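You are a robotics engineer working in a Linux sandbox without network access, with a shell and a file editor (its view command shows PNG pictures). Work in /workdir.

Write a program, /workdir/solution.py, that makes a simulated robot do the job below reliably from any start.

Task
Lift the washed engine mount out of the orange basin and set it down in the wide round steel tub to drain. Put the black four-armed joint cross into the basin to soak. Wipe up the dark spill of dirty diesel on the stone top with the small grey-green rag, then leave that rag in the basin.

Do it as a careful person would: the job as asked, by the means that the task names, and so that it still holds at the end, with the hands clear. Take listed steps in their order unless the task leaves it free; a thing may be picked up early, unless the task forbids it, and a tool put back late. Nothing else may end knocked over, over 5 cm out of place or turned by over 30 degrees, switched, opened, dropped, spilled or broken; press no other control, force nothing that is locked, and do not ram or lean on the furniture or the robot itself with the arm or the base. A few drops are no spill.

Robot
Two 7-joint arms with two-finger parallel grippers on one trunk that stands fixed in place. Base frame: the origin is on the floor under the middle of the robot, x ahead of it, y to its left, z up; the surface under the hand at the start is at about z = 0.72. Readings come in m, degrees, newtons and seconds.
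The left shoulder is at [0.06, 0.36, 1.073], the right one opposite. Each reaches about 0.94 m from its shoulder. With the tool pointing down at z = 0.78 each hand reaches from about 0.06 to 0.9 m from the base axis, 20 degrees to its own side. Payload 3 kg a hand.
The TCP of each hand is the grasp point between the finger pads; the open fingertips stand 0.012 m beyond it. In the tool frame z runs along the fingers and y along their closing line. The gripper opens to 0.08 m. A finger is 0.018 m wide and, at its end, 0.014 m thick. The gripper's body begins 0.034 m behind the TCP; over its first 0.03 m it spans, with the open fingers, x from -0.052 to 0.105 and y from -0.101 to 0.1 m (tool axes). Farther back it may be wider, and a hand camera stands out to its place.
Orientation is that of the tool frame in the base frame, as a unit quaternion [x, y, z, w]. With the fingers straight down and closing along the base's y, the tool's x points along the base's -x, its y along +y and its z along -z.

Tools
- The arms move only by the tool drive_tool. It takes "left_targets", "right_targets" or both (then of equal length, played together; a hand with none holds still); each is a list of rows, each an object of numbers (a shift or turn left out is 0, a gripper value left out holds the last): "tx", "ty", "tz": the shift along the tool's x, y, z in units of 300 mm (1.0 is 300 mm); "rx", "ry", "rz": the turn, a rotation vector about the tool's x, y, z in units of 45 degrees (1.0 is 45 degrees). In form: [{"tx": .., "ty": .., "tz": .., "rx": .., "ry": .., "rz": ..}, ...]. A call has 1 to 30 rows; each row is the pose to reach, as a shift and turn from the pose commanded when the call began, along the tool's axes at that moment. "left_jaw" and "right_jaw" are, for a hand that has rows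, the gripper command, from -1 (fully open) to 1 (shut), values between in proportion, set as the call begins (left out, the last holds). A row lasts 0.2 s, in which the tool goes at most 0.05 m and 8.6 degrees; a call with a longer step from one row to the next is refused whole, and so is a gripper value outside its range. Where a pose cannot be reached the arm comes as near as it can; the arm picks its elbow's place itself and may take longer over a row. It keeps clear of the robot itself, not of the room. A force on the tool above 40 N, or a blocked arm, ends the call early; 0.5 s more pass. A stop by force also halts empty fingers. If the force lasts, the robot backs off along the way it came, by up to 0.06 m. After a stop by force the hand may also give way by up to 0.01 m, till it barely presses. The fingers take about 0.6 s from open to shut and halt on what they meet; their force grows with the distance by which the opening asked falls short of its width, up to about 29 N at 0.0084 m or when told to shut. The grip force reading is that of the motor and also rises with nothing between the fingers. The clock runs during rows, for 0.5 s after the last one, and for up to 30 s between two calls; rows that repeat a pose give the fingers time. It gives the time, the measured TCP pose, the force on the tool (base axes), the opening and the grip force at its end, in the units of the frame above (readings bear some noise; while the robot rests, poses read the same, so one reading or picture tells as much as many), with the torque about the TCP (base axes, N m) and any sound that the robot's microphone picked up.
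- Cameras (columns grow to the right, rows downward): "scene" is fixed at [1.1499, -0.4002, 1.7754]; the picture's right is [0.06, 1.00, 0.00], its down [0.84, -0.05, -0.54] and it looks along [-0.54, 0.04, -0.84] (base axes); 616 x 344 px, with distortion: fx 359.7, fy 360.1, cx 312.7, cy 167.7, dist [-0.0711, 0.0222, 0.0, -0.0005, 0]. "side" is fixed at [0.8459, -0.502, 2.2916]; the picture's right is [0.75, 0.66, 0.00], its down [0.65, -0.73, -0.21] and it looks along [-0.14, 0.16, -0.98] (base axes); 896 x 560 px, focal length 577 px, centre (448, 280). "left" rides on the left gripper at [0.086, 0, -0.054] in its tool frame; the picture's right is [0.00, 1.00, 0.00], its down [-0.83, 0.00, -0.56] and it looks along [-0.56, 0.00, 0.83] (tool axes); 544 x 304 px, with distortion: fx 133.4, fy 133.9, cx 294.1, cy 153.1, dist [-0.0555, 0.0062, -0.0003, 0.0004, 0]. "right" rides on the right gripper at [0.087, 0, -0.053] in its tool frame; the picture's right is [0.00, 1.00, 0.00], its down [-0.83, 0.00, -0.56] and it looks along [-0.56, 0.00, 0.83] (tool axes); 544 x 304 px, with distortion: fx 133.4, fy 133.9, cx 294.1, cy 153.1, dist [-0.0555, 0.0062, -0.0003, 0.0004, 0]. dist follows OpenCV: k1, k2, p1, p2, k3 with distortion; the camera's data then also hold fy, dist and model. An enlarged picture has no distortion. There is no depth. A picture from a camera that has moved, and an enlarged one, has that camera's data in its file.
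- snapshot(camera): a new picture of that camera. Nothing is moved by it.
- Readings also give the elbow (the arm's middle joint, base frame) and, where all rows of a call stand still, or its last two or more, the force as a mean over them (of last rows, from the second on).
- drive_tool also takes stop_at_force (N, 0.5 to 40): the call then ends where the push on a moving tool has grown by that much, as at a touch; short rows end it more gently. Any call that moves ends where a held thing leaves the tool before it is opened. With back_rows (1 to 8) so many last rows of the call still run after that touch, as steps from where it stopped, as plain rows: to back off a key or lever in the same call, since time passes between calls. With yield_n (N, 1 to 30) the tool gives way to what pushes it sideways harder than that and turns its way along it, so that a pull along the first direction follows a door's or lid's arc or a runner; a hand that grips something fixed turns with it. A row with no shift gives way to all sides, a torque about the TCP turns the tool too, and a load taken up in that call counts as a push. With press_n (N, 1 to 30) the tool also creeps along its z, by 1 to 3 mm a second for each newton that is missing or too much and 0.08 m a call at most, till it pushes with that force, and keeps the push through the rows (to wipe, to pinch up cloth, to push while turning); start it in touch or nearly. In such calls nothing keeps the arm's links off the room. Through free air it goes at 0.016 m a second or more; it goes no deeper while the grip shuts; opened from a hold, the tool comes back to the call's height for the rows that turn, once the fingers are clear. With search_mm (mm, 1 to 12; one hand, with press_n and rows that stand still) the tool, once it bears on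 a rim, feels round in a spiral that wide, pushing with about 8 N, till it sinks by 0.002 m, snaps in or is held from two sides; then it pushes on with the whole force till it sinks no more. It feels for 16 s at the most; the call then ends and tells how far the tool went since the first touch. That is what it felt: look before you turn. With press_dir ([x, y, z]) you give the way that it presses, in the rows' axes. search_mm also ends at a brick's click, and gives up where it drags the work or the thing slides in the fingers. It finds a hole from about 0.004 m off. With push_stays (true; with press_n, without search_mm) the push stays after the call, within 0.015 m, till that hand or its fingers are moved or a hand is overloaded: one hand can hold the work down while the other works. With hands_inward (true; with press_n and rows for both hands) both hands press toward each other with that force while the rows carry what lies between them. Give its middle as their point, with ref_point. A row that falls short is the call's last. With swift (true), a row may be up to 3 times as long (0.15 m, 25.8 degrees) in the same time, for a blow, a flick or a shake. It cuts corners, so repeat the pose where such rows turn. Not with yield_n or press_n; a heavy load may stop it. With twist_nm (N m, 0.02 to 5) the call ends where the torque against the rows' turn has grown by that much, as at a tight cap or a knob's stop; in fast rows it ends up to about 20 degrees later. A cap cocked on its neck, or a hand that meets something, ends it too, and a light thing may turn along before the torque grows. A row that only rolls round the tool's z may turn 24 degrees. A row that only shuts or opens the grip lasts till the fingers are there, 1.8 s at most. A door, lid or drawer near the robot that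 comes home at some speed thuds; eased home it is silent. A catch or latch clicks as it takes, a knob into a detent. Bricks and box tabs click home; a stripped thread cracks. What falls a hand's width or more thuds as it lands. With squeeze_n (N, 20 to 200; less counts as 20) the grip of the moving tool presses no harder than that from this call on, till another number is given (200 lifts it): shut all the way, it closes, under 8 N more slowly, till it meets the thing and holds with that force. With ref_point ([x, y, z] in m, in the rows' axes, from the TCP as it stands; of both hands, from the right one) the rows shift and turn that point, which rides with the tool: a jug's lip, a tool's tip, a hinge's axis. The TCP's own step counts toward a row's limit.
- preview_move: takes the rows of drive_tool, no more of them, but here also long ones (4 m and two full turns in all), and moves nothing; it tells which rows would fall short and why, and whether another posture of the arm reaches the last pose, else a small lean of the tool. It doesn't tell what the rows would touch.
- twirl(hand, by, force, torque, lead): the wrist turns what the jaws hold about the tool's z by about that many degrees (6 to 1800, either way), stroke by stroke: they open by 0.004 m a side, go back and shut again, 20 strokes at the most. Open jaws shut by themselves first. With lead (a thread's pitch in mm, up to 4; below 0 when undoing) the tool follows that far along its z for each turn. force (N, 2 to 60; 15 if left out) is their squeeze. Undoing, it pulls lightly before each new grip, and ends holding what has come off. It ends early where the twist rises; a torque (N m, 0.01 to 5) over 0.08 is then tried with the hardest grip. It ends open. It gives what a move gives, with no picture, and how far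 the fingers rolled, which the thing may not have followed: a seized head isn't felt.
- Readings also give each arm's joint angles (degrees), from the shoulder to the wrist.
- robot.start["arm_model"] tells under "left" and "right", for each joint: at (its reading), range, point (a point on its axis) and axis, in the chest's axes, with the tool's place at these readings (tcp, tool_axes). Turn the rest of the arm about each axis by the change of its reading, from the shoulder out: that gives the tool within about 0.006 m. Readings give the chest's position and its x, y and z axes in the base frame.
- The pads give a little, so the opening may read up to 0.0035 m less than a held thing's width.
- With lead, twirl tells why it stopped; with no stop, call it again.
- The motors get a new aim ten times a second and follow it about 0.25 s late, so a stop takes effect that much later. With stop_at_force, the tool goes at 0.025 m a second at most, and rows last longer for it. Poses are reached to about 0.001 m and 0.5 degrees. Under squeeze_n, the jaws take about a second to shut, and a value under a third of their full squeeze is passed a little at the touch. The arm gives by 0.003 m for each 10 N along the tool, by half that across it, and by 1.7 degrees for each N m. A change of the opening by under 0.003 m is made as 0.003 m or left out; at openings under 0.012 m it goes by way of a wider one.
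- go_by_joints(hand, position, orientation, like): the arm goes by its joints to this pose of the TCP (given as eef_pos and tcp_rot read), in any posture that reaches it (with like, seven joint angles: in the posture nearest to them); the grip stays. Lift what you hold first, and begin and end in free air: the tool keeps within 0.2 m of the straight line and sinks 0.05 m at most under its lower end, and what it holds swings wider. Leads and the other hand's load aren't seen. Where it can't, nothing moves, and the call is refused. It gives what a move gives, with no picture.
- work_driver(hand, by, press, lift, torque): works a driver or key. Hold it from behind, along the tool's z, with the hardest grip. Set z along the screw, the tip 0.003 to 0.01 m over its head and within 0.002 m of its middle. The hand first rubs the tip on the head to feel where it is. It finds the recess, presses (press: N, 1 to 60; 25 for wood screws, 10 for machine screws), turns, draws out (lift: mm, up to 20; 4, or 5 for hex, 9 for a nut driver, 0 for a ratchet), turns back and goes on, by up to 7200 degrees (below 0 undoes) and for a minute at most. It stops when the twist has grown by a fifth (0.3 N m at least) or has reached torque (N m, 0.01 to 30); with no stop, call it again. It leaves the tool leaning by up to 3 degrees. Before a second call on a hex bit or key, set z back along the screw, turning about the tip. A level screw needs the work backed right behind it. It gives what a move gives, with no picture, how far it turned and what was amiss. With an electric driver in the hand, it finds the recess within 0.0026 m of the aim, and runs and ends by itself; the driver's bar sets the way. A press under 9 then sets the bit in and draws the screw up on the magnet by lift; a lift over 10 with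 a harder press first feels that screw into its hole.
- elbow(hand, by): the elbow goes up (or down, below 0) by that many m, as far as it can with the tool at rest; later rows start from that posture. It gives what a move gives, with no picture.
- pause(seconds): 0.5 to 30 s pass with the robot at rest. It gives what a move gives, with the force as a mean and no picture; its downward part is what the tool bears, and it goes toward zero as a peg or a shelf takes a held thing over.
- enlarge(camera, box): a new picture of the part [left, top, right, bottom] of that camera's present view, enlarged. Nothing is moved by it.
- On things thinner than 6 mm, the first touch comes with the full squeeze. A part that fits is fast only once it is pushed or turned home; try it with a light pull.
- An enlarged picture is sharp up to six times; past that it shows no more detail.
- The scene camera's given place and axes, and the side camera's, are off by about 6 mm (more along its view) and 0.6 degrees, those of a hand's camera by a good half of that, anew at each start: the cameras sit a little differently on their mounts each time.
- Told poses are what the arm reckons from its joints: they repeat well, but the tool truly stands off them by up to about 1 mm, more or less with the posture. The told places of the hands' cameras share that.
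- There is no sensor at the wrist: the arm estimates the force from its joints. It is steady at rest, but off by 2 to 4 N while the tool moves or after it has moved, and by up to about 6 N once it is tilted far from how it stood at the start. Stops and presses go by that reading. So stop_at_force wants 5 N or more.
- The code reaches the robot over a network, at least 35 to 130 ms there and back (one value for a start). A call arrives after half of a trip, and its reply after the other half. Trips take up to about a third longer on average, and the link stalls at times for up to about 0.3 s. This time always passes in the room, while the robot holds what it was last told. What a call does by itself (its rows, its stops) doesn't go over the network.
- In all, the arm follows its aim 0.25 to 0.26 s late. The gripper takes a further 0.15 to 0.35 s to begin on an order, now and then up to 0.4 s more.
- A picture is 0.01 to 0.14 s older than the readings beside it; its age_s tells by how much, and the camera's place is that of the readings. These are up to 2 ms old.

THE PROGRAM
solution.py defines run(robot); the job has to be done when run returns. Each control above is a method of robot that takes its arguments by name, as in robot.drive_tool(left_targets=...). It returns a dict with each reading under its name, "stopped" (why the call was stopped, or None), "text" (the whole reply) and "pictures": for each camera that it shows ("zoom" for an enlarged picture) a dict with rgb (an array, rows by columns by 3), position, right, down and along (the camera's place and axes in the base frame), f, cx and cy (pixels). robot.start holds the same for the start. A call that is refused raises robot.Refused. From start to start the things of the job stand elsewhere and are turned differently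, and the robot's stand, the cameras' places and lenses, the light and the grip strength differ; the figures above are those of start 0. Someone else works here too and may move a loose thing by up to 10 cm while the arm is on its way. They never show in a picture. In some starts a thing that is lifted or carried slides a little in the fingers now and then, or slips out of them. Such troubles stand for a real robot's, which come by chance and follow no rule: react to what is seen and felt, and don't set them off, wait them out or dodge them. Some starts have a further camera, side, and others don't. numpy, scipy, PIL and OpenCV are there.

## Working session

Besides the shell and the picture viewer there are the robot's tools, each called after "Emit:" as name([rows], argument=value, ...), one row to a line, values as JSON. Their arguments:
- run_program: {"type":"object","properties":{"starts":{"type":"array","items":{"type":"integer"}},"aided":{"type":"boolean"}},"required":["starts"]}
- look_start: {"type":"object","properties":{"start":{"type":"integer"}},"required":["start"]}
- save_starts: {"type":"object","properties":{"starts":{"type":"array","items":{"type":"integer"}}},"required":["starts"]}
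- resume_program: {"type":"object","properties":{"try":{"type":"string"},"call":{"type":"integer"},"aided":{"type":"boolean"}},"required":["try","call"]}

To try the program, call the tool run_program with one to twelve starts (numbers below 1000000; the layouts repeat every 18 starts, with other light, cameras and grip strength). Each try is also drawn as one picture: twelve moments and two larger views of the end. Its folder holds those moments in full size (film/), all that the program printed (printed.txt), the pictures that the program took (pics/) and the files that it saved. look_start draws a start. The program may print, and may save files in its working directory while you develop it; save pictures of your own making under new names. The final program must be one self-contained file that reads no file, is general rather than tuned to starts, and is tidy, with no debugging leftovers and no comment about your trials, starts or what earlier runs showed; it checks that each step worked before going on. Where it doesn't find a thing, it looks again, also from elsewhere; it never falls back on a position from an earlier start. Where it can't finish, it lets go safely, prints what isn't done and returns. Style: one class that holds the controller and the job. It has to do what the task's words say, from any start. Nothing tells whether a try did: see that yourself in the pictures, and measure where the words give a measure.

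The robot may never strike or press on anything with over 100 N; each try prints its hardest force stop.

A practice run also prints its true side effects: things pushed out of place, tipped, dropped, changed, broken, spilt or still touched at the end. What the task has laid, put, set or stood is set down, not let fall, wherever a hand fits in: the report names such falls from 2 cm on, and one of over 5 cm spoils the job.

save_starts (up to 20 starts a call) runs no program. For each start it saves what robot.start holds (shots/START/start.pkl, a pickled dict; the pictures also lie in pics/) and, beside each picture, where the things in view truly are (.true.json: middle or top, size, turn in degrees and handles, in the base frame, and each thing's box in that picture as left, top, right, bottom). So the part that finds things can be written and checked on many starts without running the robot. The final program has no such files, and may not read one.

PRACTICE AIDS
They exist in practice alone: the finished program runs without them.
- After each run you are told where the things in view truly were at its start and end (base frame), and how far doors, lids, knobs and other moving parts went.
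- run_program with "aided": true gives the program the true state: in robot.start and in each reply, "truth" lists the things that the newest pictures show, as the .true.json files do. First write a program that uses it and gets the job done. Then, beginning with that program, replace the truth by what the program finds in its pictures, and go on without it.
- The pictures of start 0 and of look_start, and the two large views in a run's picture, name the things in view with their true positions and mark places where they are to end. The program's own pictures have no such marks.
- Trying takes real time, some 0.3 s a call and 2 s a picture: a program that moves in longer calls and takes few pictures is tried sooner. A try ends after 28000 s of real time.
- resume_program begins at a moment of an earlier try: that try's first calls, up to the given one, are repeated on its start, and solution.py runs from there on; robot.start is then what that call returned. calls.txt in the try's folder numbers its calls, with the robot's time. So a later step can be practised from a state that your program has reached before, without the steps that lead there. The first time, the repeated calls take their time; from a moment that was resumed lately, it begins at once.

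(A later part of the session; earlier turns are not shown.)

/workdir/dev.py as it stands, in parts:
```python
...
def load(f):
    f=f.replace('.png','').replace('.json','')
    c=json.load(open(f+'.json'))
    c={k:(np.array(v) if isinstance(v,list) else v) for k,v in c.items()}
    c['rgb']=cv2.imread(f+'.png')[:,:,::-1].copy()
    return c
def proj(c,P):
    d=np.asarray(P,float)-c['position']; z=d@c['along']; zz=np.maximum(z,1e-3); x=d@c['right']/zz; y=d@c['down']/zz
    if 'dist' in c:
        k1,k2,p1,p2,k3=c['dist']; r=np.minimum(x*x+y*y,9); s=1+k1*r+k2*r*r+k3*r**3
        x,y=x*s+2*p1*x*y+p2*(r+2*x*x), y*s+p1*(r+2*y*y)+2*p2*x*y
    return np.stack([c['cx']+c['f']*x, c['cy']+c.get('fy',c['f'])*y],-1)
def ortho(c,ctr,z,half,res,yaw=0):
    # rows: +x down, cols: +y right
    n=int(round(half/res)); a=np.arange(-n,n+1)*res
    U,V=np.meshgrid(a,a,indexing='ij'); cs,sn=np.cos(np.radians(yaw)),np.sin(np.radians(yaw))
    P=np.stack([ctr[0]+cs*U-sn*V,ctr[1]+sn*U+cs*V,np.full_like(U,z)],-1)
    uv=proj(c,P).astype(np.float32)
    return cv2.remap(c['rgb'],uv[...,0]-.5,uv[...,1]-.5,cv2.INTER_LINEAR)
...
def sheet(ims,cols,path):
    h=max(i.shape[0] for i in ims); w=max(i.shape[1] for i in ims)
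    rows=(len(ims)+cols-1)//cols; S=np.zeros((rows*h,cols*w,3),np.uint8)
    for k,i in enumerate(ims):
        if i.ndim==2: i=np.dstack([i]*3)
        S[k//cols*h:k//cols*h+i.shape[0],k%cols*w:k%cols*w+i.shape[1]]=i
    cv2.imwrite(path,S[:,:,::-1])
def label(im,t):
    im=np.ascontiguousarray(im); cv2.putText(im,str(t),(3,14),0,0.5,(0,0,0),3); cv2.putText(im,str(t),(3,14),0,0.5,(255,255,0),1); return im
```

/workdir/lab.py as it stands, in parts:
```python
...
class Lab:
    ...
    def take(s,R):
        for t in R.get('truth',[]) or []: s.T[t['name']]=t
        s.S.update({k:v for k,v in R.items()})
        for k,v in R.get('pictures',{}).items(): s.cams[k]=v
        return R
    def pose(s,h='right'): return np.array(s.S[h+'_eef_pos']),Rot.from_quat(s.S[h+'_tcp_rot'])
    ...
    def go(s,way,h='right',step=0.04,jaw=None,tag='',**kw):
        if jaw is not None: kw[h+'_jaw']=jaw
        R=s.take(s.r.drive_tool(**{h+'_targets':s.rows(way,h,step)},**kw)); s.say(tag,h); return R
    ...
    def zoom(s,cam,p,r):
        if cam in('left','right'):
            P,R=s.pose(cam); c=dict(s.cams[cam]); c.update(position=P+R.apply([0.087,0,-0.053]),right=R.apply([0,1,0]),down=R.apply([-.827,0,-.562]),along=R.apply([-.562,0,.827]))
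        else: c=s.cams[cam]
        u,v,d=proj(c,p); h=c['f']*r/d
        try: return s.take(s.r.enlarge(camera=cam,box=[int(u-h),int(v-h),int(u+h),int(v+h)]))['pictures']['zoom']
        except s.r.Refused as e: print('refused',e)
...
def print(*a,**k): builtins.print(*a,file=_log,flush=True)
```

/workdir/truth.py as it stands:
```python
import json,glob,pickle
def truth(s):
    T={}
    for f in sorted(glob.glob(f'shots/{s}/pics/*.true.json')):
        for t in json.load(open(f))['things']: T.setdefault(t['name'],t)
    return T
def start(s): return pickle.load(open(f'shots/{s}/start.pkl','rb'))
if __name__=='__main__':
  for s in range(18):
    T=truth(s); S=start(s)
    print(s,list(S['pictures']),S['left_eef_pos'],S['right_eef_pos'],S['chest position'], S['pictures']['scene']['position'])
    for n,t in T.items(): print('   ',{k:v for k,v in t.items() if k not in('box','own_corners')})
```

```bash
cd /workdir; sed -n 14,24p runs/011_start7/calls.txt | tr '\n' ';'; echo; sed -n 34,42p runs/011_start12/calls.txt | tr '\n' ';'; cat > exp7.py <<'E'
def run(robot):
    L=Lab(robot); T=L.T
    L.take(robot.pause(seconds=0.5))
    p,Q=L.pose(); N='engine mount' if p[2]>0.8 else 'universal joint cross'
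    for k in range(1,12):
        L.go([(p+[0,0,0.016*k],Q)],step=0.008,tag='lift')
        L.take(robot.snapshot(camera='right')); t=T[N]; print('     ',t['centre'],t['yaw'],t['tilt'],t['foot_top_z'])
        if L.S['right_opening']<0.01: break
E
cat lab.py exp7.py > solution.py
```

```text
14 13.3 s drive_tool;15 13.4 s enlarge;16 15.5 s drive_tool;17 15.6 s enlarge;18 19.8 s drive_tool;19 19.9 s snapshot;20 21.8 s drive_tool;21 23.5 s drive_tool;22 23.5 s snapshot;23 25.7 s drive_tool;24 26.9 s drive_tool;
34 48.9 s drive_tool;35 48.9 s enlarge;36 52.1 s drive_tool;37 52.1 s snapshot;38 54.3 s drive_tool;39 56.5 s drive_tool;40 56.5 s snapshot;41 58.7 s drive_tool;42 59.7 s drive_tool;
```

Emit:
resume_program(try="011_start7", call=20, aided=true)

```text
start 7: the program ran to its end; ended at 36 s after 23 calls; force stops 1, the hardest at 40 N; side effects: none; picture: runs/012_start7/film.png
truly, at the start (base frame, m): engine mount middle [0.717, -0.467, 0.793], turned 120.0 degrees; catch tub middle [0.8, -0.08, 0.76], turned -90.0 degrees; universal joint cross middle [0.301, -0.194, 0.733], turned -30.0 degrees; wash basin middle [0.67, -0.47, 0.789], turned -90.0 degrees; small rag middle [0.422, 0.075, 0.729], its own corners [[0.389, 0.035, 0.72], [0.391, 0.035, 0.72], [0.39, 0.034, 0.723], [0.39, 0.038, 0.728]], 23% lying open; emery paper middle [0.607, -0.442, 0.734], its own corners [[0.601, -0.472, 0.724], [0.638, -0.439, 0.724], [0.612, -0.413, 0.724], [0.575, -0.446, 0.73]], 82% lying open
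truly, at the end (base frame, m): engine mount middle [0.721, -0.472, 0.793], turned 117.0 degrees; catch tub middle [0.8, -0.08, 0.76], turned -90.0 degrees; universal joint cross middle [0.301, -0.194, 0.733], turned -30.0 degrees; wash basin middle [0.67, -0.47, 0.789], turned -90.0 degrees; small rag middle [0.422, 0.075, 0.729], its own corners [[0.389, 0.035, 0.72], [0.391, 0.035, 0.72], [0.39, 0.034, 0.723], [0.39, 0.038, 0.728]], 23% lying open; stud nut middle [0.716, -0.434, 0.832], turned 117.0 degrees; emery paper middle [0.608, -0.443, 0.734], its own corners [[0.601, -0.472, 0.724], [0.638, -0.439, 0.724], [0.612, -0.413, 0.724], [0.575, -0.446, 0.73]], 85% lying open; wash rag middle [0.629, -0.561, 0.733], its own corners [[0.6, -0.589, 0.75], [0.662, -0.59, 0.74], [0.659, -0.531, 0.724], [0.598, -0.529, 0.729]], 98% lying open; pebble middle [0.955, -0.666, 0.724], turned -71.0 degrees
```

Emit:
resume_program(try="011_start12", call=38, aided=true)

```text
start 12: the program ran to its end; ended at 65 s after 17 calls; force stops 0; side effects: joint cross was dropped, not set down; universal joint cross was let fall 8 cm into its place; picture: runs/013_start12/film.png
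truly, at the start (base frame, m): engine mount middle [0.617, -0.598, 0.793], turned 120.0 degrees; catch tub middle [0.702, -0.128, 0.76], turned 90.0 degrees; universal joint cross middle [0.455, -0.287, 0.733], turned -118.0 degrees; wash basin middle [0.57, -0.601, 0.789], turned -90.0 degrees; small rag middle [0.422, 0.075, 0.729], its own corners [[0.389, 0.035, 0.72], [0.391, 0.035, 0.72], [0.39, 0.034, 0.723], [0.39, 0.038, 0.728]], 23% lying open; stud nut middle [0.61, -0.561, 0.832], turned 120.0 degrees; mount bracket middle [0.55, 0.166, 0.745], turned -90.0 degrees; emery paper middle [0.507, -0.574, 0.734], its own corners [[0.5, -0.603, 0.724], [0.538, -0.57, 0.724], [0.512, -0.544, 0.724], [0.475, -0.577, 0.73]], 83% lying open; stud nut middle [0.646, -0.623, 0.832], turned 120.0 degrees
truly, at the end (base frame, m): engine mount middle [0.703, -0.111, 0.793], turned 180.0 degrees; catch tub middle [0.702, -0.128, 0.76], turned 90.0 degrees; universal joint cross middle [0.449, -0.18, 0.733], turned 160.0 degrees; wash basin middle [0.57, -0.601, 0.789], turned -90.0 degrees; small rag middle [0.422, 0.075, 0.729], its own corners [[0.389, 0.035, 0.72], [0.391, 0.035, 0.72], [0.39, 0.034, 0.723], [0.39, 0.038, 0.728]], 23% lying open; stud nut middle [0.667, -0.099, 0.832], turned 180.0 degrees; emery paper middle [0.507, -0.574, 0.734], its own corners [[0.5, -0.603, 0.724], [0.538, -0.57, 0.724], [0.512, -0.544, 0.724], [0.475, -0.577, 0.73]], 83% lying open; stud nut middle [0.739, -0.099, 0.832], turned 180.0 degrees; wash rag middle [0.529, -0.692, 0.733], its own corners [[0.5, -0.72, 0.75], [0.561, -0.722, 0.741], [0.559, -0.662, 0.724], [0.497, -0.661, 0.729]], 96% lying open
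```

```bash
cd /workdir; c(){ grep -v PIC | sed -e 's/Tq=\[[^]]*\]//' -e 's/stopped in row//' | cut -c1-150; }; cat runs/012*/log.txt | c; cat runs/013*/log.txt | c
```

```text
lift         t=24.1 p=[0.7008, -0.4759, 0.8487] F=[1.5, -0.2, -16.3]  o=0.0501 g=30.8 stop=None
      [0.716, -0.468, 0.809] 120.0 90 [0.74, 0.878]
lift         t=25.3 p=[0.703, -0.4758, 0.8626] F=[-0.5, 0.8, 0.1]  o=0.0537 g=0.1 stop= 3 (right hand): the force on the tool passed its limit at 40 N
      [0.721, -0.472, 0.793] 117.0 90 [0.724, 0.862]
lift         t=26.5 p=[0.702, -0.4754, 0.8815] F=[-0.4, 0.0, 0.1]  o=0.0528 g=0.1 stop=None
      [0.721, -0.472, 0.793] 117.0 90 [0.724, 0.862]
lift         t=27.8 p=[0.7021, -0.4751, 0.8981] F=[-0.4, 0.0, 0.9]  o=0.0528 g=0.1 stop=None
      [0.721, -0.472, 0.793] 117.0 90 [0.724, 0.862]
lift         t=29.0 p=[0.7017, -0.4754, 0.9151] F=[-0.7, -0.2, 0.0]  o=0.0528 g=0.1 stop=None
      [0.721, -0.472, 0.793] 117.0 90 [0.724, 0.862]
lift         t=30.1 p=[0.7015, -0.4757, 0.9298] F=[-0.8, -1.0, -0.1]  o=0.0528 g=0.0 stop=None
      [0.721, -0.472, 0.793] 117.0 90 [0.724, 0.862]
lift         t=31.3 p=[0.7021, -0.4762, 0.9472] F=[-1.4, -1.4, 0.6]  o=0.0528 g=0.1 stop=None
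      [0.721, -0.472, 0.793] 117.0 90 [0.724, 0.862]
lift         t=32.3 p=[0.702, -0.4741, 0.9626] F=[-1.7, 0.1, 1.0]  o=0.0528 g=0.1 stop=None
      [0.721, -0.472, 0.793] 117.0 90 [0.724, 0.862]
lift         t=33.4 p=[0.7019, -0.4758, 0.9781] F=[-0.3, 0.7, 0.4]  o=0.0528 g=0.0 stop=None
      [0.721, -0.472, 0.793] 117.0 90 [0.724, 0.862]
lift         t=34.6 p=[0.7018, -0.4756, 0.9939] F=[-0.7, -0.4, 0.9]  o=0.0528 g=0.0 stop=None
      [0.721, -0.472, 0.793] 117.0 90 [0.724, 0.862]
lift         t=36.0 p=[0.7024, -0.4752, 1.011] F=[-0.6, 0.0, 1.0]  o=0.0528 g=0.0 stop=None
      [0.721, -0.472, 0.793] 117.0 90 [0.724, 0.862]
lift         t=56.5 p=[0.4554, -0.2872, 0.7518] F=[0.0, -0.3, -3.0]  o=0.0494 g=28.4 stop=None
      [0.455, -0.287, 0.749] -118.0 0 [0.736, 0.762]
lift         t=57.8 p=[0.455, -0.2875, 0.7677] F=[-0.9, -2.1, -2.1]  o=0.0494 g=28.9 stop=None
      [0.455, -0.288, 0.765] -118.0 0 [0.752, 0.778]
lift         t=59.0 p=[0.4549, -0.2876, 0.7838] F=[0.1, -0.4, -3.5]  o=0.0494 g=28.6 stop=None
      [0.455, -0.288, 0.781] -118.0 0 [0.768, 0.794]
lift         t=60.2 p=[0.4563, -0.2874, 0.8] F=[-1.1, -0.3, -4.3]  o=0.0494 g=28.7 stop=None
      [0.456, -0.287, 0.797] -118.0 0 [0.784, 0.81]
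lift         t=61.2 p=[0.4553, -0.2871, 0.8154] F=[0.6, -0.7, -2.5]  o=0.0494 g=29.1 stop=None
      [0.455, -0.287, 0.812] -118.0 0 [0.799, 0.825]
lift         t=62.5 p=[0.4551, -0.2874, 0.8318] F=[1.1, -1.6, -3.9]  o=0.0494 g=28.6 stop=None
      [0.455, -0.287, 0.829] -118.0 0 [0.816, 0.842]
lift         t=63.9 p=[0.455, -0.2869, 0.8478] F=[-1.0, -0.3, -0.3]  o=0.0408 g=0.0 stop= 3 (right hand): the held thing left the tool; the commanded 
      [0.437, -0.201, 0.752] 160.0 157 [0.714, 0.79]
lift         t=65.1 p=[0.455, -0.2869, 0.864] F=[0.7, 0.2, 0.6]  o=0.0 g=22.6 stop=None
      [0.449, -0.18, 0.733] 160.0 180 [0.72, 0.746]
```

```bash
cd /workdir; cat >> dev.py <<'E'
import os
def dataset(pat='runs/01[01]_start*'):
    out=[]
    for d in sorted(glob.glob(pat)):
        zs=sorted(glob.glob(d+'/z*.json')); ps=sorted(glob.glob(d+'/pics/*zoom.png'))
        for z,p in zip(zs,ps):
            m=json.load(open(z)); m['file']=p; m['run']=d[5:]; m['T']={t['name']:t for t in m['truth'] or []}; m['k']=int(z[-7:-5]); out.append(m)
    return out
E
cat > t1.py <<'E'
from dev import *
from truth import *
D=dataset(); ims=[]
import sys
for m in D:
    s=int(m['run'].split('start')[1])
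    if s not in (0,2,5,8,11,13): continue
    if m['k'] in (3,4,5):
        c=load(m['file']); r=np.array(truth(s)['small rag']['centre'])+[0,-0.06,0]
        o=ortho(c,r,0.722,0.16,0.001); L=np.log(cv2.GaussianBlur(o.astype(np.float32),(0,0),1.5)+8)
        ok=o.sum(2)>0
        a=L[...,0]-L[...,2]; g=L[...,1]-0.5*(L[...,0]+L[...,2])
        a-=np.median(a[ok]); g-=np.median(g[ok])
        ims+=[label(o,f"{s} {m['cam']}"),np.clip(128+g*1500,0,255).astype(np.uint8)]
sheet(ims,6,'v/a.png')
E
python3 t1.py
```

```text
(no output)
```

View /workdir/v/a.png

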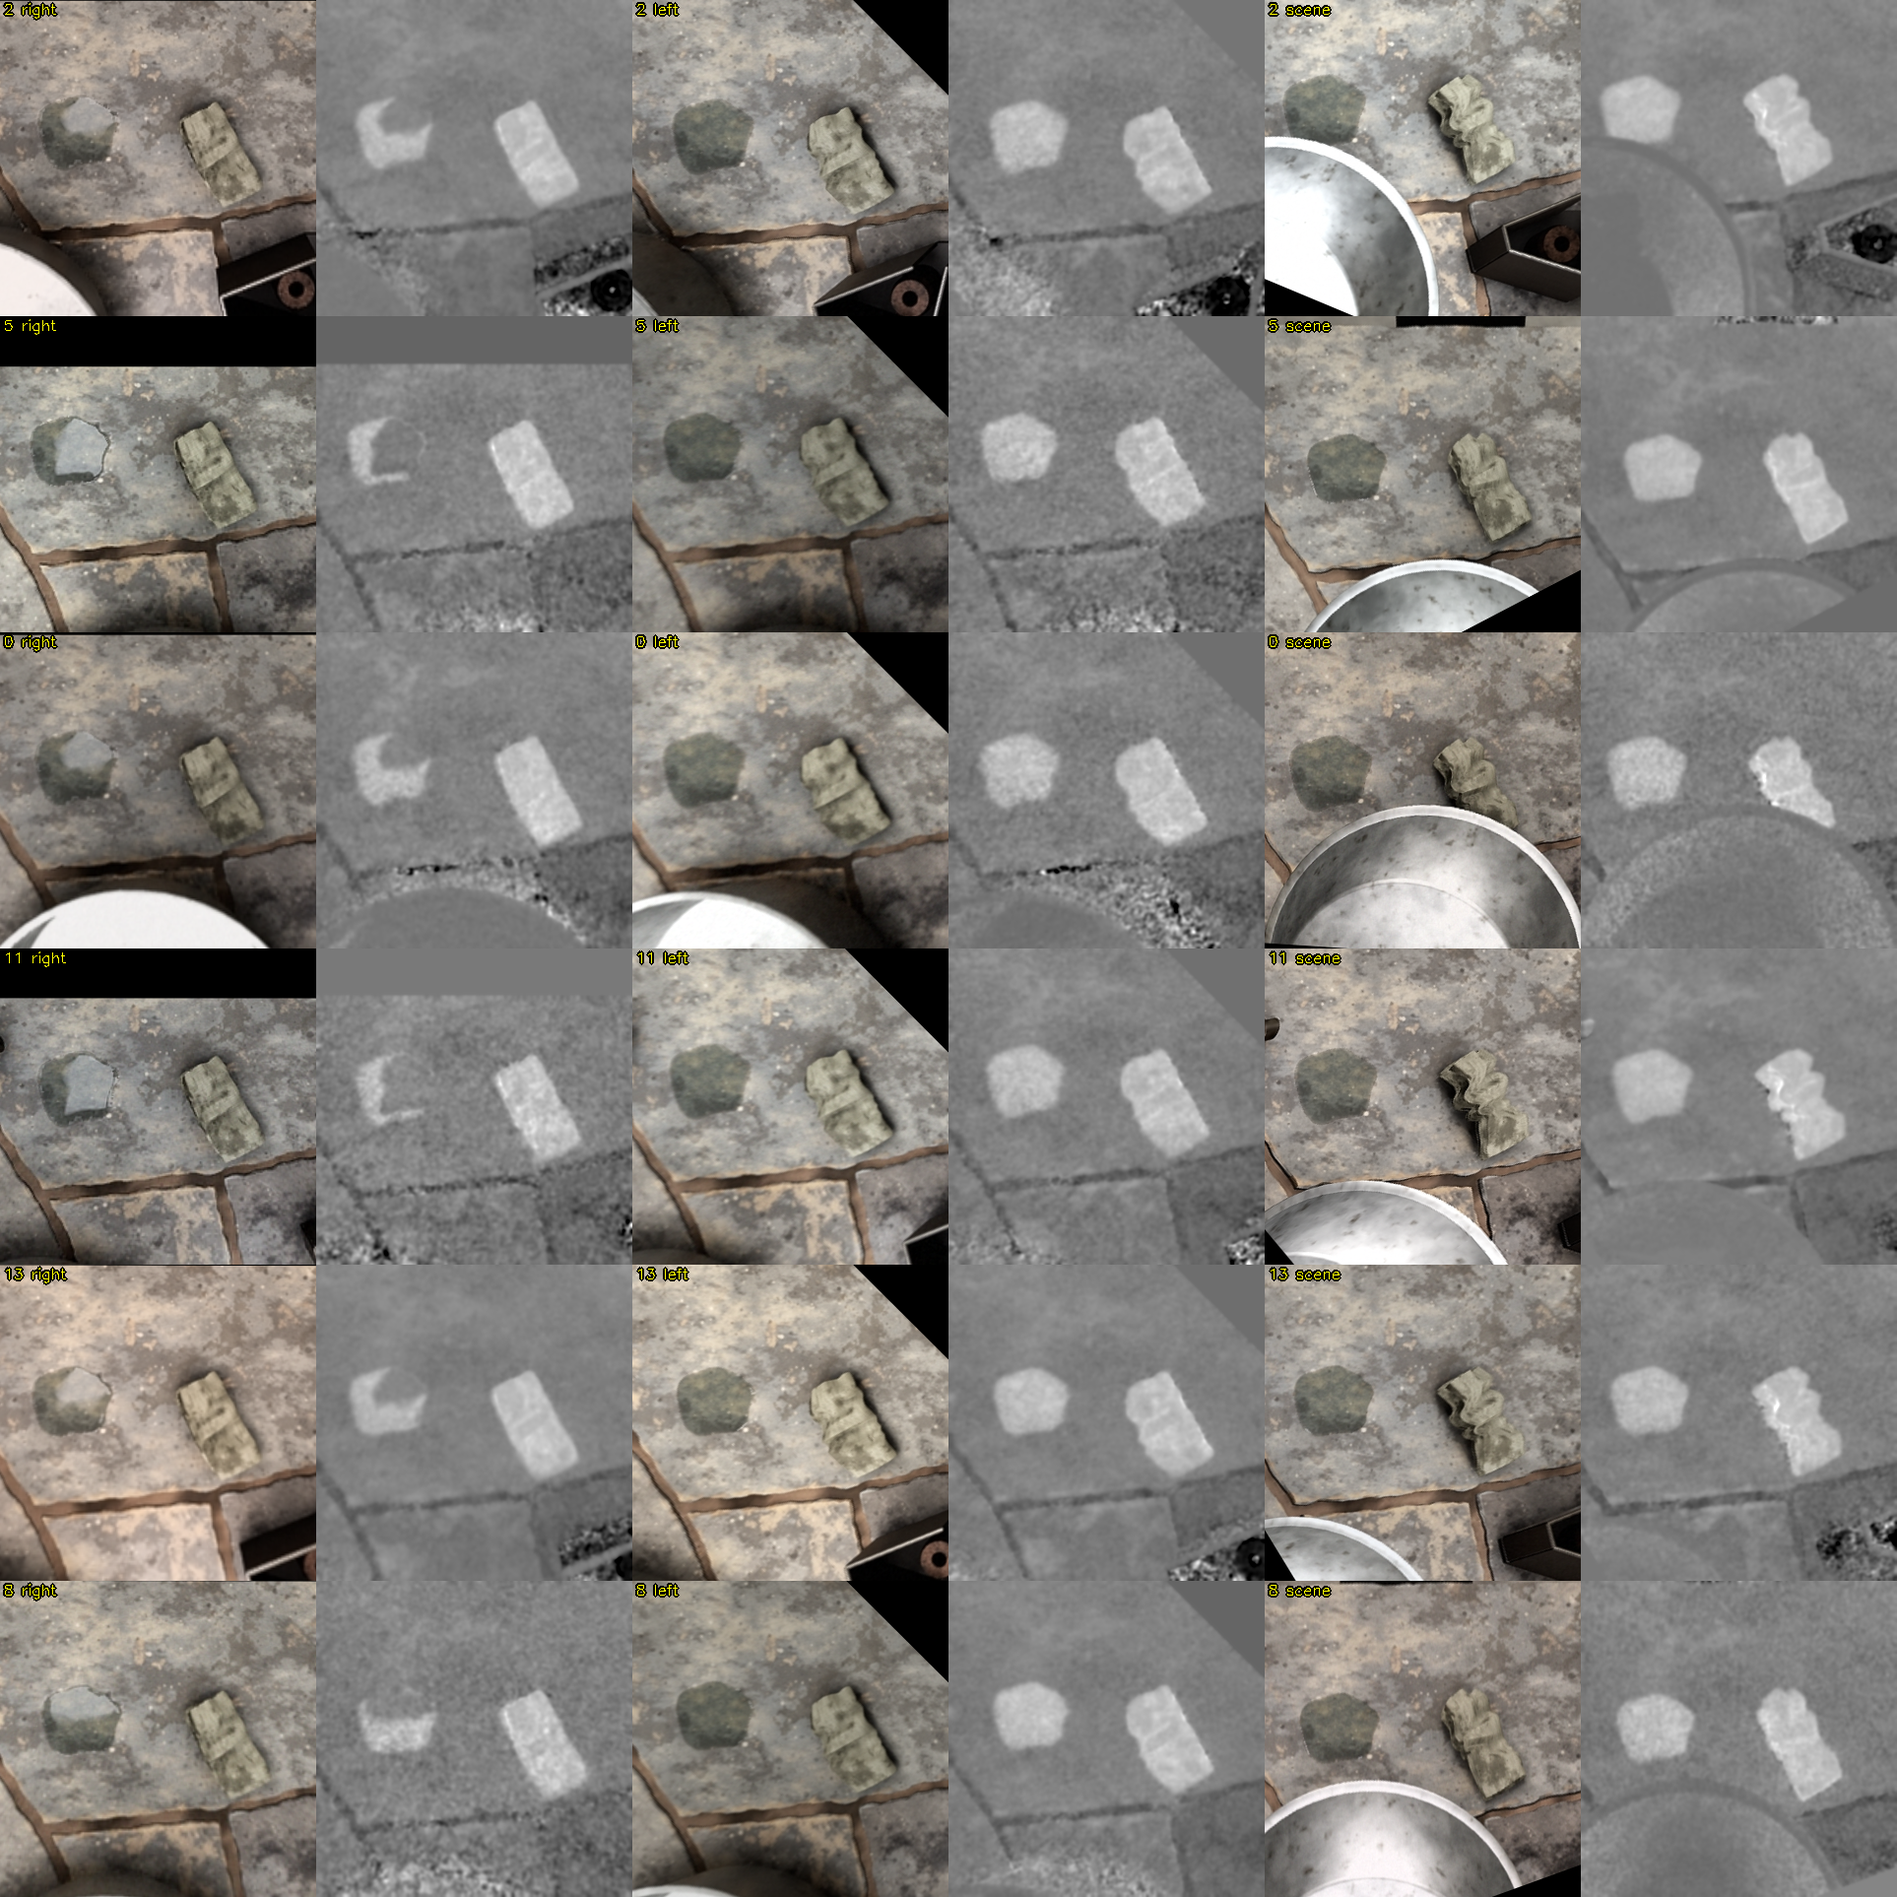

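```bash
cd /workdir; cat > vis.py <<'E'
import cv2, numpy as np
from scipy.signal import fftconvolve
TOP=0.72
class V:
    @staticmethod
    def project(pic, points):
        d = np.asarray(points, float) - pic["position"]
        depth = d @ pic["along"]
        safe = np.maximum(depth, 1e-3)
        x, y = d @ pic["right"] / safe, d @ pic["down"] / safe
        if "dist" in pic:
            k1, k2, p1, p2, k3 = pic["dist"]
            r = np.minimum(x * x + y * y, 9.0)
            s = 1 + r * (k1 + r * (k2 + r * k3))
            x, y = (x * s + 2 * p1 * x * y + p2 * (r + 2 * x * x),
                    y * s + 2 * p2 * x * y + p1 * (r + 2 * y * y))
        return pic["cx"] + pic["f"] * x, pic["cy"] + pic.get("fy", pic["f"]) * y, depth

    @staticmethod
    def grid(centre, half, cell):
        hx, hy = np.broadcast_to(half, 2)
        xs = centre[0] + cell * np.arange(-round(hx / cell), round(hx / cell) + 1)
        ys = centre[1] + cell * np.arange(-round(hy / cell), round(hy / cell) + 1)
        return np.stack(np.meshgrid(xs, ys, indexing="ij"), -1)

    def plan(self, pic, grid, z):
        points = np.dstack([grid, np.full(grid.shape[:2], z)])
        u, v, depth = self.project(pic, points)
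        h, w = pic["rgb"].shape[:2]
        seen = (depth > 0.02) & (u > 1) & (u < w - 1) & (v > 1) & (v < h - 1)
        rgb = pic["rgb"].astype(np.float32)
        if seen.any():
            pixels = pic["f"] * (grid[1, 0, 0] - grid[0, 0, 0]) / np.median(depth[seen])
            if pixels > 1.3:
                rgb = cv2.GaussianBlur(rgb, (0, 0), 0.4 * pixels)
        flat = cv2.remap(rgb, (u - 0.5).astype(np.float32), (v - 0.5).astype(np.float32), cv2.INTER_LINEAR, borderMode=cv2.BORDER_REPLICATE)
        return flat, seen

    @staticmethod
    def edge_field(rgb, seen, soft=0.03):
        level = cv2.GaussianBlur(np.log(rgb + 20), (0, 0), 0.7)
        g = np.stack(np.gradient(level, axis=(0, 1)))
        g = g[0] + 1j * g[1]
        field = (g * g).mean(2) / ((abs(g) ** 2).mean(2) + soft ** 2)
        return field * cv2.erode(seen.astype(np.uint8), np.ones((5, 5), np.uint8))

    @staticmethod
    def edge_score(field, outline, cell):
        """outline: complex points, complex normals"""
        points, normals = outline
        n = int(np.abs(points).max() / cell) + 2
        kernel = np.zeros((2 * n + 1, 2 * n + 1), complex)
        i, j = points.real / cell + n, points.imag / cell + n
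        for di in (0, 1):
            for dj in (0, 1):
                a, b = np.floor(i).astype(int) + di, np.floor(j).astype(int) + dj
                np.add.at(kernel, (a, b), (1 - abs(i - a)) * (1 - abs(j - b)) * np.conj(normals ** 2))
        return fftconvolve(field, kernel[::-1, ::-1], "same").real / len(points)

    @staticmethod
    def circles(*radii):
        ray = np.exp(2j * np.pi * np.arange(720) / 720)
        return np.concatenate([r * ray for r in radii]), np.tile(ray, len(radii))
E
cat > t2.py <<'E'
from dev import *
from truth import *
from vis import *
v=V()
D=dataset()
# radial profiles of the rims
for name,z,R in (('catch tub',0.801,0.156),('wash basin',0.858,0.2225)):
    prof=[];rs=np.arange(R-0.03,R+0.012,0.001)
    for s in range(0,18,3):
        T=truth(s); c=T[name]['centre']; pic=start(s)['pictures']['side']
        g=v.grid(c,R+0.05,0.001); f=v.edge_field(*v.plan(pic,g,z),soft=0.02)
        sc=v.edge_score(f,v.circles(R-0.001),0.001); n=sc.shape[0]//2; w=sc[n-15:n+16,n-15:n+16]; i,j=np.unravel_index(w.argmax(),w.shape)
        prof.append([v.edge_score(f,v.circles(r),0.001)[n-15+i,n-15+j] for r in rs])
    print(name,[(round(r,4),round(p,2)) for r,p in zip(rs.tolist(),np.mean(prof,0).tolist())])
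ims=[]
for m in D:
    if m['run'] in('011_start0','011_start9','011_start13','010_start5') and m['k'] in (1,2,6,7,8):
        s=int(m['run'].split('start')[1]); t=truth(s)['engine mount']
        ims.append(label(ortho(load(m['file']),t['centre'],0.862,0.12,0.0008,30),m['run']+m['cam']+str(m['k'])))
sheet(ims,5,'v/a.png')
E
python3 t2.py
```

```text
catch tub [(0.126, 0.25), (0.127, 0.25), (0.128, 0.25), (0.129, 0.24), (0.13, 0.24), (0.131, 0.25), (0.132, 0.25), (0.133, 0.26), (0.134, 0.27), (0.135, 0.28), (0.136, 0.3), (0.137, 0.28), (0.138, 0.27), (0.139, 0.27), (0.14, 0.28), (0.141, 0.29), (0.142, 0.31), (0.143, 0.36), (0.144, 0.52), (0.145, 0.74), (0.146, 0.86), (0.147, 0.87), (0.148, 0.78), (0.149, 0.65), (0.15, 0.6), (0.151, 0.6), (0.152, 0.62), (0.153, 0.62), (0.154, 0.72), (0.155, 0.75), (0.156, 0.63), (0.157, 0.41), (0.158, 0.23), (0.159, 0.13), (0.16, 0.08), (0.161, 0.05), (0.162, 0.03), (0.163, 0.02), (0.164, 0.03), (0.165, 0.04), (0.166, 0.05), (0.167, 0.05), (0.168, 0.04)]
wash basin [(0.1925, 0.03), (0.1935, 0.03), (0.1945, 0.05), (0.1955, 0.08), (0.1965, 0.11), (0.1975, 0.12), (0.1985, 0.14), (0.1995, 0.18), (0.2005, 0.23), (0.2015, 0.31), (0.2025, 0.41), (0.2035, 0.48), (0.2045, 0.51), (0.2055, 0.52), (0.2065, 0.55), (0.2075, 0.59), (0.2085, 0.68), (0.2095, 0.73), (0.2105, 0.64), (0.2115, 0.56), (0.2125, 0.5), (0.2135, 0.45), (0.2145, 0.47), (0.2155, 0.5), (0.2165, 0.56), (0.2175, 0.68), (0.2185, 0.74), (0.2195, 0.73), (0.2205, 0.73), (0.2215, 0.71), (0.2225, 0.56), (0.2235, 0.35), (0.2245, 0.19), (0.2255, 0.09), (0.2265, 0.03), (0.2275, 0.01), (0.2285, 0.02), (0.2295, 0.02), (0.2305, 0.01), (0.2315, -0.0), (0.2325, -0.0), (0.2335, -0.01), (0.2345, -0.01)]
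```

View /workdir/v/a.png

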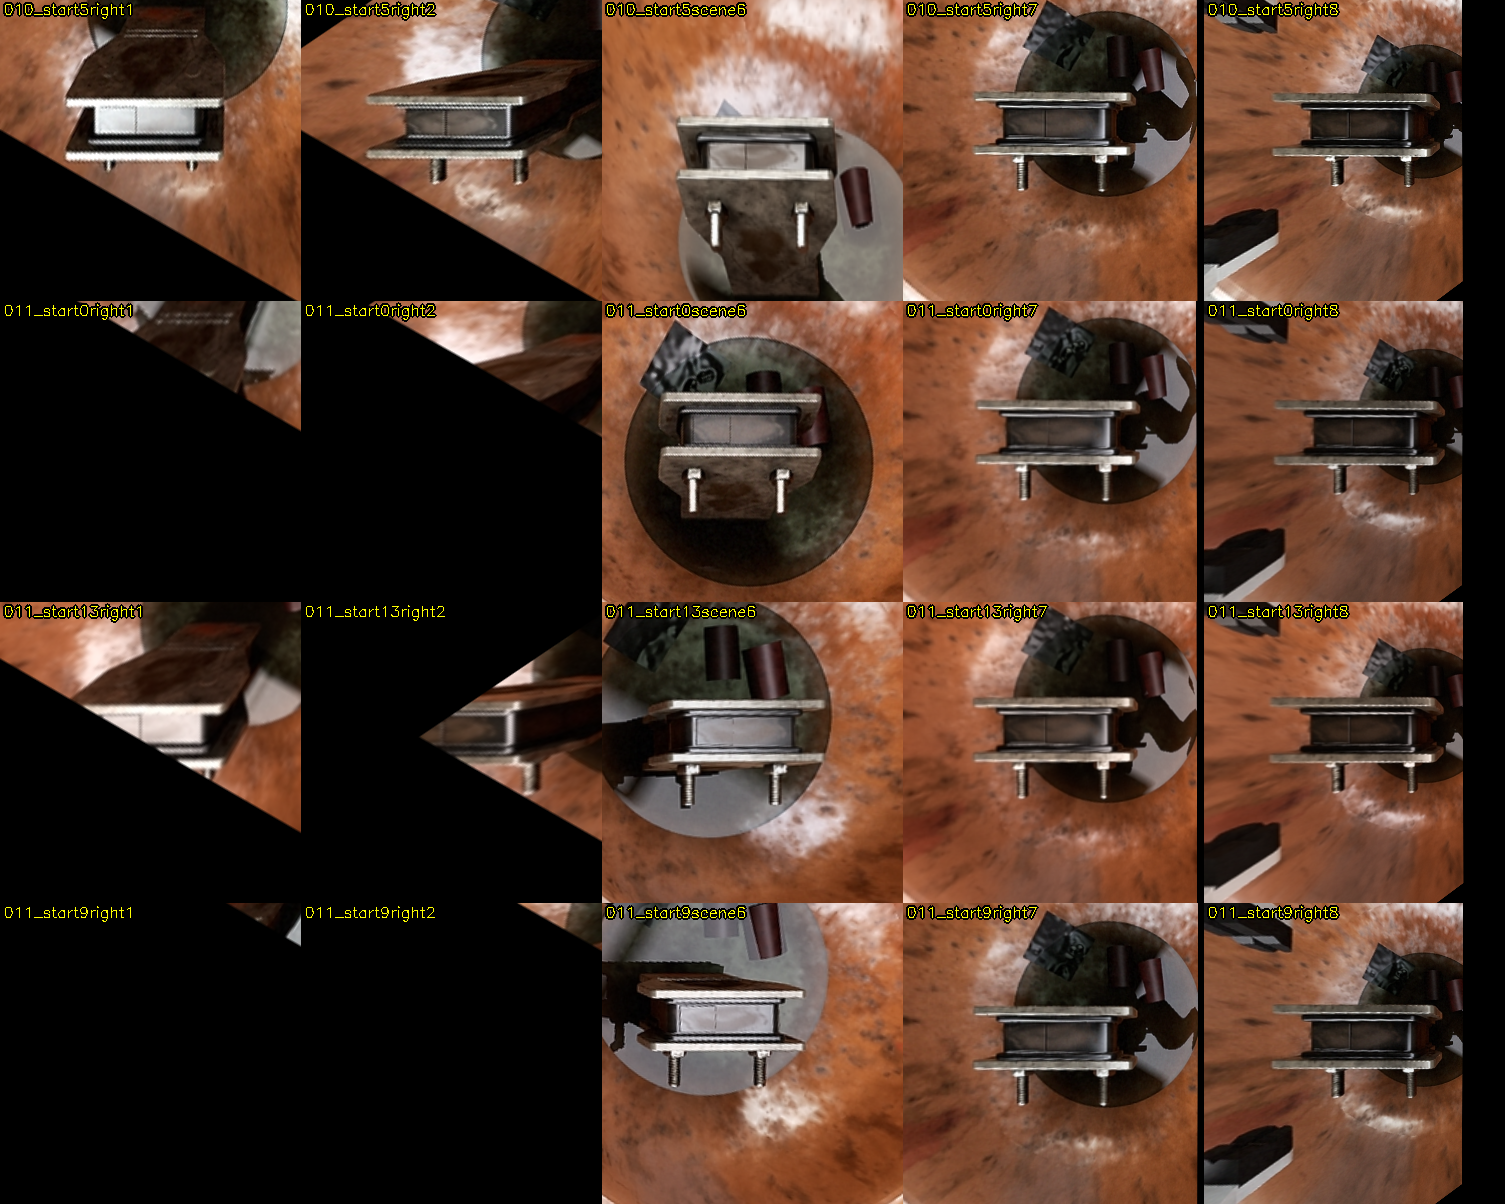

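```bash
cd /workdir; cat >> vis.py <<'E'

    @staticmethod
    def segments(*ends):
        points, normals = [], []
        for a, b in ends:
            n = max(2, int(abs(b - a) / 0.001))
            points.append(a + (b - a) * (np.arange(n) + 0.5) / n)
            normals.append(np.full(n, 1j * (b - a) / abs(b - a)))
        return np.concatenate(points), np.concatenate(normals)

    def vessel(self, kind, pics, centre, half, cell, slack):
        grid = self.grid(centre, np.add(half, 0.25), cell)
        z, radii = (0.858, (0.2095, 0.2205)) if kind == "basin" else (0.801, (0.1465, 0.155))
        total = 0
        for pic in pics:
            rgb, seen = self.plan(pic, grid, z)
            score = self.edge_score(self.edge_field(rgb, seen, 0.04), self.circles(*radii), cell)
            k = 2 * round(slack / cell) + 1
            total = total + cv2.dilate(score, np.ones((k, k), np.uint8)) + 0.2 * cv2.blur(score,(k,k))
        total = total / (1.2*len(pics))
        total[(abs(grid - centre[:2]) > half).any(2)] = -1
        i = np.unravel_index(total.argmax(), total.shape)
        far = np.linalg.norm(grid - grid[i], axis=2) > 0.05
        return grid[i], total[i], total[far].max()

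    def mount(self, pic, centre, half, yaws):
        cell = 0.001
        grid = self.grid(centre, half + 0.085, cell)
        rgb, seen = self.plan(pic, grid, 0.862)
        level = np.log(rgb.min(2) + 15)
        n = level.shape[0]
        best = []
        for yaw in yaws:
            M = cv2.getRotationMatrix2D((n // 2, n // 2), 90 - yaw, 1)
            a = cv2.warpAffine(level, M, (n, n), borderMode=cv2.BORDER_REPLICATE)
            ok = cv2.warpAffine(seen.astype(np.float32), M, (n, n)) > 0.99
            a = cv2.blur(a, (5, 3))
            up, dn = a - np.roll(a, 5, 0), a - np.roll(a, -5, 0)
            ridge = np.clip(np.minimum(up, dn) / 0.4, -0.3, 1) * 0.5 + 0.25 * (np.clip(up / 0.5, -0.5, 1) + np.clip(dn / 0.5, -0.5, 1))
            ridge *= cv2.erode(ok.astype(np.uint8), np.ones((13, 5), np.uint8))
            k = np.zeros((1, 161), np.float32); k[0, 17:144] = 1 / 127; k[0, :15] = k[0, -15:] = -1 / 127
            bar = cv2.filter2D(ridge, -1, k, borderType=cv2.BORDER_CONSTANT)
            p, q = np.roll(bar, 22, 0), np.roll(bar, -22, 0)
            score = 0.5 * np.minimum(p, q) + 0.25 * (p + q)
            score = cv2.warpAffine(score, M, (n, n), flags=cv2.INTER_LINEAR | cv2.WARP_INVERSE_MAP)
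            score[np.linalg.norm(grid - centre[:2], axis=2) > half] = -1
            i = np.unravel_index(score.argmax(), score.shape)
            best.append((score[i], grid[i], yaw))
        best.sort(key=lambda b: -b[0])
        s, p, y = best[0]
        other = [b[0] for b in best if abs((b[2] - y + 90) % 180 - 90) > 15]
        return p, y, s, max(other, default=0)

    def cross(self, pic, centre, half, cell=0.001):
        grid = self.grid(centre, np.add(half, 0.06), cell)
        rgb, seen = self.plan(pic, grid, 0.735)
        field = self.edge_field(rgb, seen, 0.05)
        level = np.log(rgb.mean(2) + 15)
        arm = self.segments(*[(a + s * 1j * w, b + s * 1j * w) for s in (1, -1) for a, b, w in ((0.019, 0.030, 0.0115), (0.031, 0.046, 0.009))], (0.047 - 0.008j, 0.047 + 0.008j), (0.0305 - 0.008j, 0.0305 + 0.008j))
        local = self.grid((0, 0), 0.056, cell) @ [1, 1j]
        best = []
        out = (abs(grid - centre[:2]) > half).any(2)
        for yaw in range(0, 90, 5):
            turns = np.exp(1j * np.radians(yaw + np.arange(4) * 90))
            arms = np.array([self.edge_score(field, (arm[0] * t, arm[1] * t), cell) for t in turns])
            q = local / turns[0]
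            lo, hi = np.minimum(abs(q.real), abs(q.imag)), np.maximum(abs(q.real), abs(q.imag))
            body = (lo < 0.010) & (hi < 0.03) & (hi > 0.012)
            gaps = (lo > 0.018) & (abs(q) < 0.052)
            dark = fftconvolve(level, gaps / gaps.sum() - body / body.sum(), "same")
            score = 0.5 * arms.mean(0) + 0.5 * arms.min(0) + 0.3 * np.clip(dark, -1, 0.6)
            score[out] = -1
            best.append(score)
        best = np.array(best)
        k, *i = np.unravel_index(best.argmax(), best.shape); i = tuple(i)
        far = np.linalg.norm(grid - grid[i], axis=2) > 0.05
        return grid[i], 5 * k, best.max(), best.max(0)[far].max()
E
cat > t3.py <<'E'
from dev import *
from truth import *
from vis import *
import time
v=V()
for s in list(range(0,36,2)):
    T=truth(s); P=start(s)['pictures']; out=[]
    t0=time.time()
    for kind,name in (('basin','wash basin'),('tub','catch tub')):
        p,a,b=v.vessel(kind,[P[k] for k in ('scene','left','right')],np.array([0.65,-0.25]),np.array([0.4,0.7]),0.004,0.008)
        out.append(f"{kind} err {1000*np.linalg.norm(p-T[name]['centre'][:2]):.0f} {a:.2f}/{b:.2f}")
    print(s,out,round(time.time()-t0,1))
E
python3 t3.py
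cat > t4.py <<'E'
from dev import *
from vis import *
import time,collections
v=V(); D=dataset(); R=collections.defaultdict(list)
for m in D:
    if m['tag'] in('mount','mount_tub') and 'engine mount' in m['T']:
        t=m['T']['engine mount']; a=np.radians(t['yaw']-90); c=np.array(t['centre'][:2])-0.017*np.array([np.cos(a),np.sin(a)])
        p,y,s,o=v.mount(load(m['file']),c+[0.02,0.01],0.1,range(0,180,3))
        R[m['tag'],m['cam'],m['k']].append((1000*np.linalg.norm(p-c),(y-t['yaw']+90)%180-90,s,o))
    if m['tag'] in('cross','survey') and 'universal joint cross' in m['T']:
        t=m['T']['universal joint cross']; c=np.array(t['centre'][:2]); pic=load(m['file'])
        u,w,_=v.project(pic,[*c,0.735])
        if not(30<u<514 and 30<w<277): continue
        p,y,s,o=v.cross(pic,c+[0.02,0.01],0.13 if m['tag']=='cross' else 0.25,0.001 if m['tag']=='cross' else 0.002)
        R[m['tag'],m['cam'],min(m['k'],11)].append((1000*np.linalg.norm(p-c),(y-t['yaw']+45)%90-45,s,o))
for k,r in R.items():
    print(k,' '.join(f'{a:.0f},{b:.0f},{c:.2f}/{d:.2f}' for a,b,c,d in r))
E
time python3 t4.py
```

```text
0 ['basin err 6 0.68/0.29', 'tub err 4 0.76/0.29'] 0.2
2 ['basin err 18 0.56/0.25', 'tub err 19 0.55/0.30'] 0.1
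4 ['basin err 0 0.59/0.27', 'tub err 9 0.60/0.35'] 0.1
6 ['basin err 2 0.64/0.27', 'tub err 4 0.74/0.31'] 0.2
8 ['basin err 9 0.61/0.26', 'tub err 7 0.61/0.32'] 0.1
10 ['basin err 7 0.62/0.29', 'tub err 10 0.63/0.28'] 0.1
12 ['basin err 12 0.56/0.28', 'tub err 8 0.51/0.25'] 0.2
14 ['basin err 9 0.57/0.27', 'tub err 12 0.68/0.31'] 0.2
16 ['basin err 5 0.65/0.24', 'tub err 13 0.59/0.32'] 0.1
18 ['basin err 4 0.64/0.30', 'tub err 6 0.64/0.34'] 0.2
20 ['basin err 6 0.61/0.28', 'tub err 5 0.68/0.32'] 0.1
22 ['basin err 6 0.57/0.25', 'tub err 11 0.58/0.30'] 0.2
24 ['basin err 14 0.58/0.32', 'tub err 11 0.65/0.33'] 0.2
26 ['basin err 4 0.68/0.27', 'tub err 5 0.71/0.31'] 0.2
28 ['basin err 4 0.61/0.28', 'tub err 2 0.60/0.27'] 0.2
30 ['basin err 13 0.53/0.25', 'tub err 7 0.59/0.30'] 0.2
32 ['basin err 9 0.66/0.29', 'tub err 6 0.66/0.31'] 0.2
34 ['basin err 5 0.65/0.24', 'tub err 7 0.61/0.30'] 0.1
('survey', 'right', 1) 6,0,0.36/0.26 13,5,0.37/0.25 6,2,0.38/0.30 15,5,0.39/0.27 11,3,0.46/0.28 8,2,0.42/0.27 243,44,0.34/0.30 13,-3,0.38/0.32 4,4,0.40/0.32
('survey', 'right', 2) 4,0,0.48/0.27 20,0,0.39/0.29 4,2,0.35/0.32 3,0,0.40/0.27 15,7,0.38/0.28 3,3,0.43/0.29 13,-3,0.39/0.29 7,-1,0.46/0.30 7,2,0.48/0.31 13,-1,0.44/0.29
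('survey', 'right', 3) 18,5,0.51/0.30 3,0,0.38/0.26 6,2,0.42/0.26 6,-2,0.45/0.26 11,-3,0.36/0.27 38,-38,0.32/0.27
('mount', 'scene', 6) 22,0,0.95/0.27 14,0,0.81/0.28 16,0,0.59/0.24 8,0,1.00/0.19 22,0,0.55/0.20 6,0,0.97/0.26 3,0,0.80/0.21 28,0,0.62/0.19 6,0,1.00/0.25 6,0,0.96/0.28 6,0,0.92/0.17 3,0,0.83/0.15 8,0,0.97/0.20 13,0,0.64/0.16 25,0,0.86/0.14
('mount', 'right', 7) 8,0,0.82/0.26 5,0,0.83/0.26 4,0,0.88/0.28 5,0,0.84/0.27 8,0,0.83/0.23 8,0,0.80/0.26 3,0,0.83/0.29 3,0,0.80/0.27 0,0,0.87/0.29 3,0,0.84/0.26 4,0,0.82/0.23 4,0,0.84/0.25 5,0,0.81/0.29 7,0,0.80/0.26 6,0,0.84/0.28
('mount', 'right', 8) 3,0,0.49/0.24 5,0,0.68/0.21 3,0,0.77/0.20 5,0,0.86/0.18 5,0,0.63/0.20 2,0,0.56/0.26 4,0,0.57/0.19 4,0,0.58/0.24 2,0,0.77/0.18 3,0,0.75/0.18 3,0,0.86/0.18 5,0,0.67/0.20 5,0,0.83/0.18 8,0,0.79/0.18 5,0,0.82/0.17
('mount_tub', 'right', 9) 8,0,0.29/0.13 6,0,0.35/0.14 6,0,0.38/0.16 1,0,0.32/0.14 3,0,0.34/0.16 3,0,0.33/0.16 8,0,0.37/0.15 6,0,0.35/0.14 5,0,0.36/0.14 8,0,0.34/0.15 4,0,0.33/0.17 6,0,0.38/0.15 4,2,0.87/0.22 12,0,0.36/0.16 6,0,0.39/0.15
('cross', 'right', 10) 4,0,0.55/0.25 2,0,0.50/0.17 6,0,0.41/0.24 1,2,0.39/0.18 3,0,0.44/0.25 4,0,0.60/0.23 3,7,0.41/0.19 3,-2,0.48/0.26 15,-3,0.30/0.24 4,0,0.47/0.22 6,-1,0.35/0.14 17,-1,0.30/0.26 6,0,0.50/0.24 11,7,0.33/0.23 3,-1,0.43/0.15
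('cross', 'right', 11) 6,0,0.39/0.28 22,0,0.30/0.28 10,-5,0.31/0.29 21,22,0.31/0.26 17,20,0.29/0.29 3,5,0.43/0.24 11,-8,0.36/0.27 4,-2,0.36/0.28 25,-3,0.33/0.31 7,5,0.34/0.29 6,4,0.33/0.28 20,-6,0.31/0.30 12,-25,0.33/0.30 18,7,0.32/0.28 18,-3,0.38/0.33 4,-3,0.42/0.23 4,2,0.34/0.23
real	0m54.360s
user	0m56.831s
sys	0m2.345s
```

```bash
cd /workdir; cat > t5.py <<'E'
from dev import *
D=dataset(); ims=[]
for k in (2,10,11):
  n=0
  for m in D:
    if m['k']==k and 'universal joint cross' in m['T'] and n<9:
        t=m['T']['universal joint cross']; n+=1
        ims.append(label(ortho(load(m['file']),t['centre'],0.735,0.07,0.0007,t['yaw']),m['run'][9:]+' '+str(m['k'])))
sheet(ims,9,'v/a.png')
E
python3 t5.py
```

```text
(no output)
```

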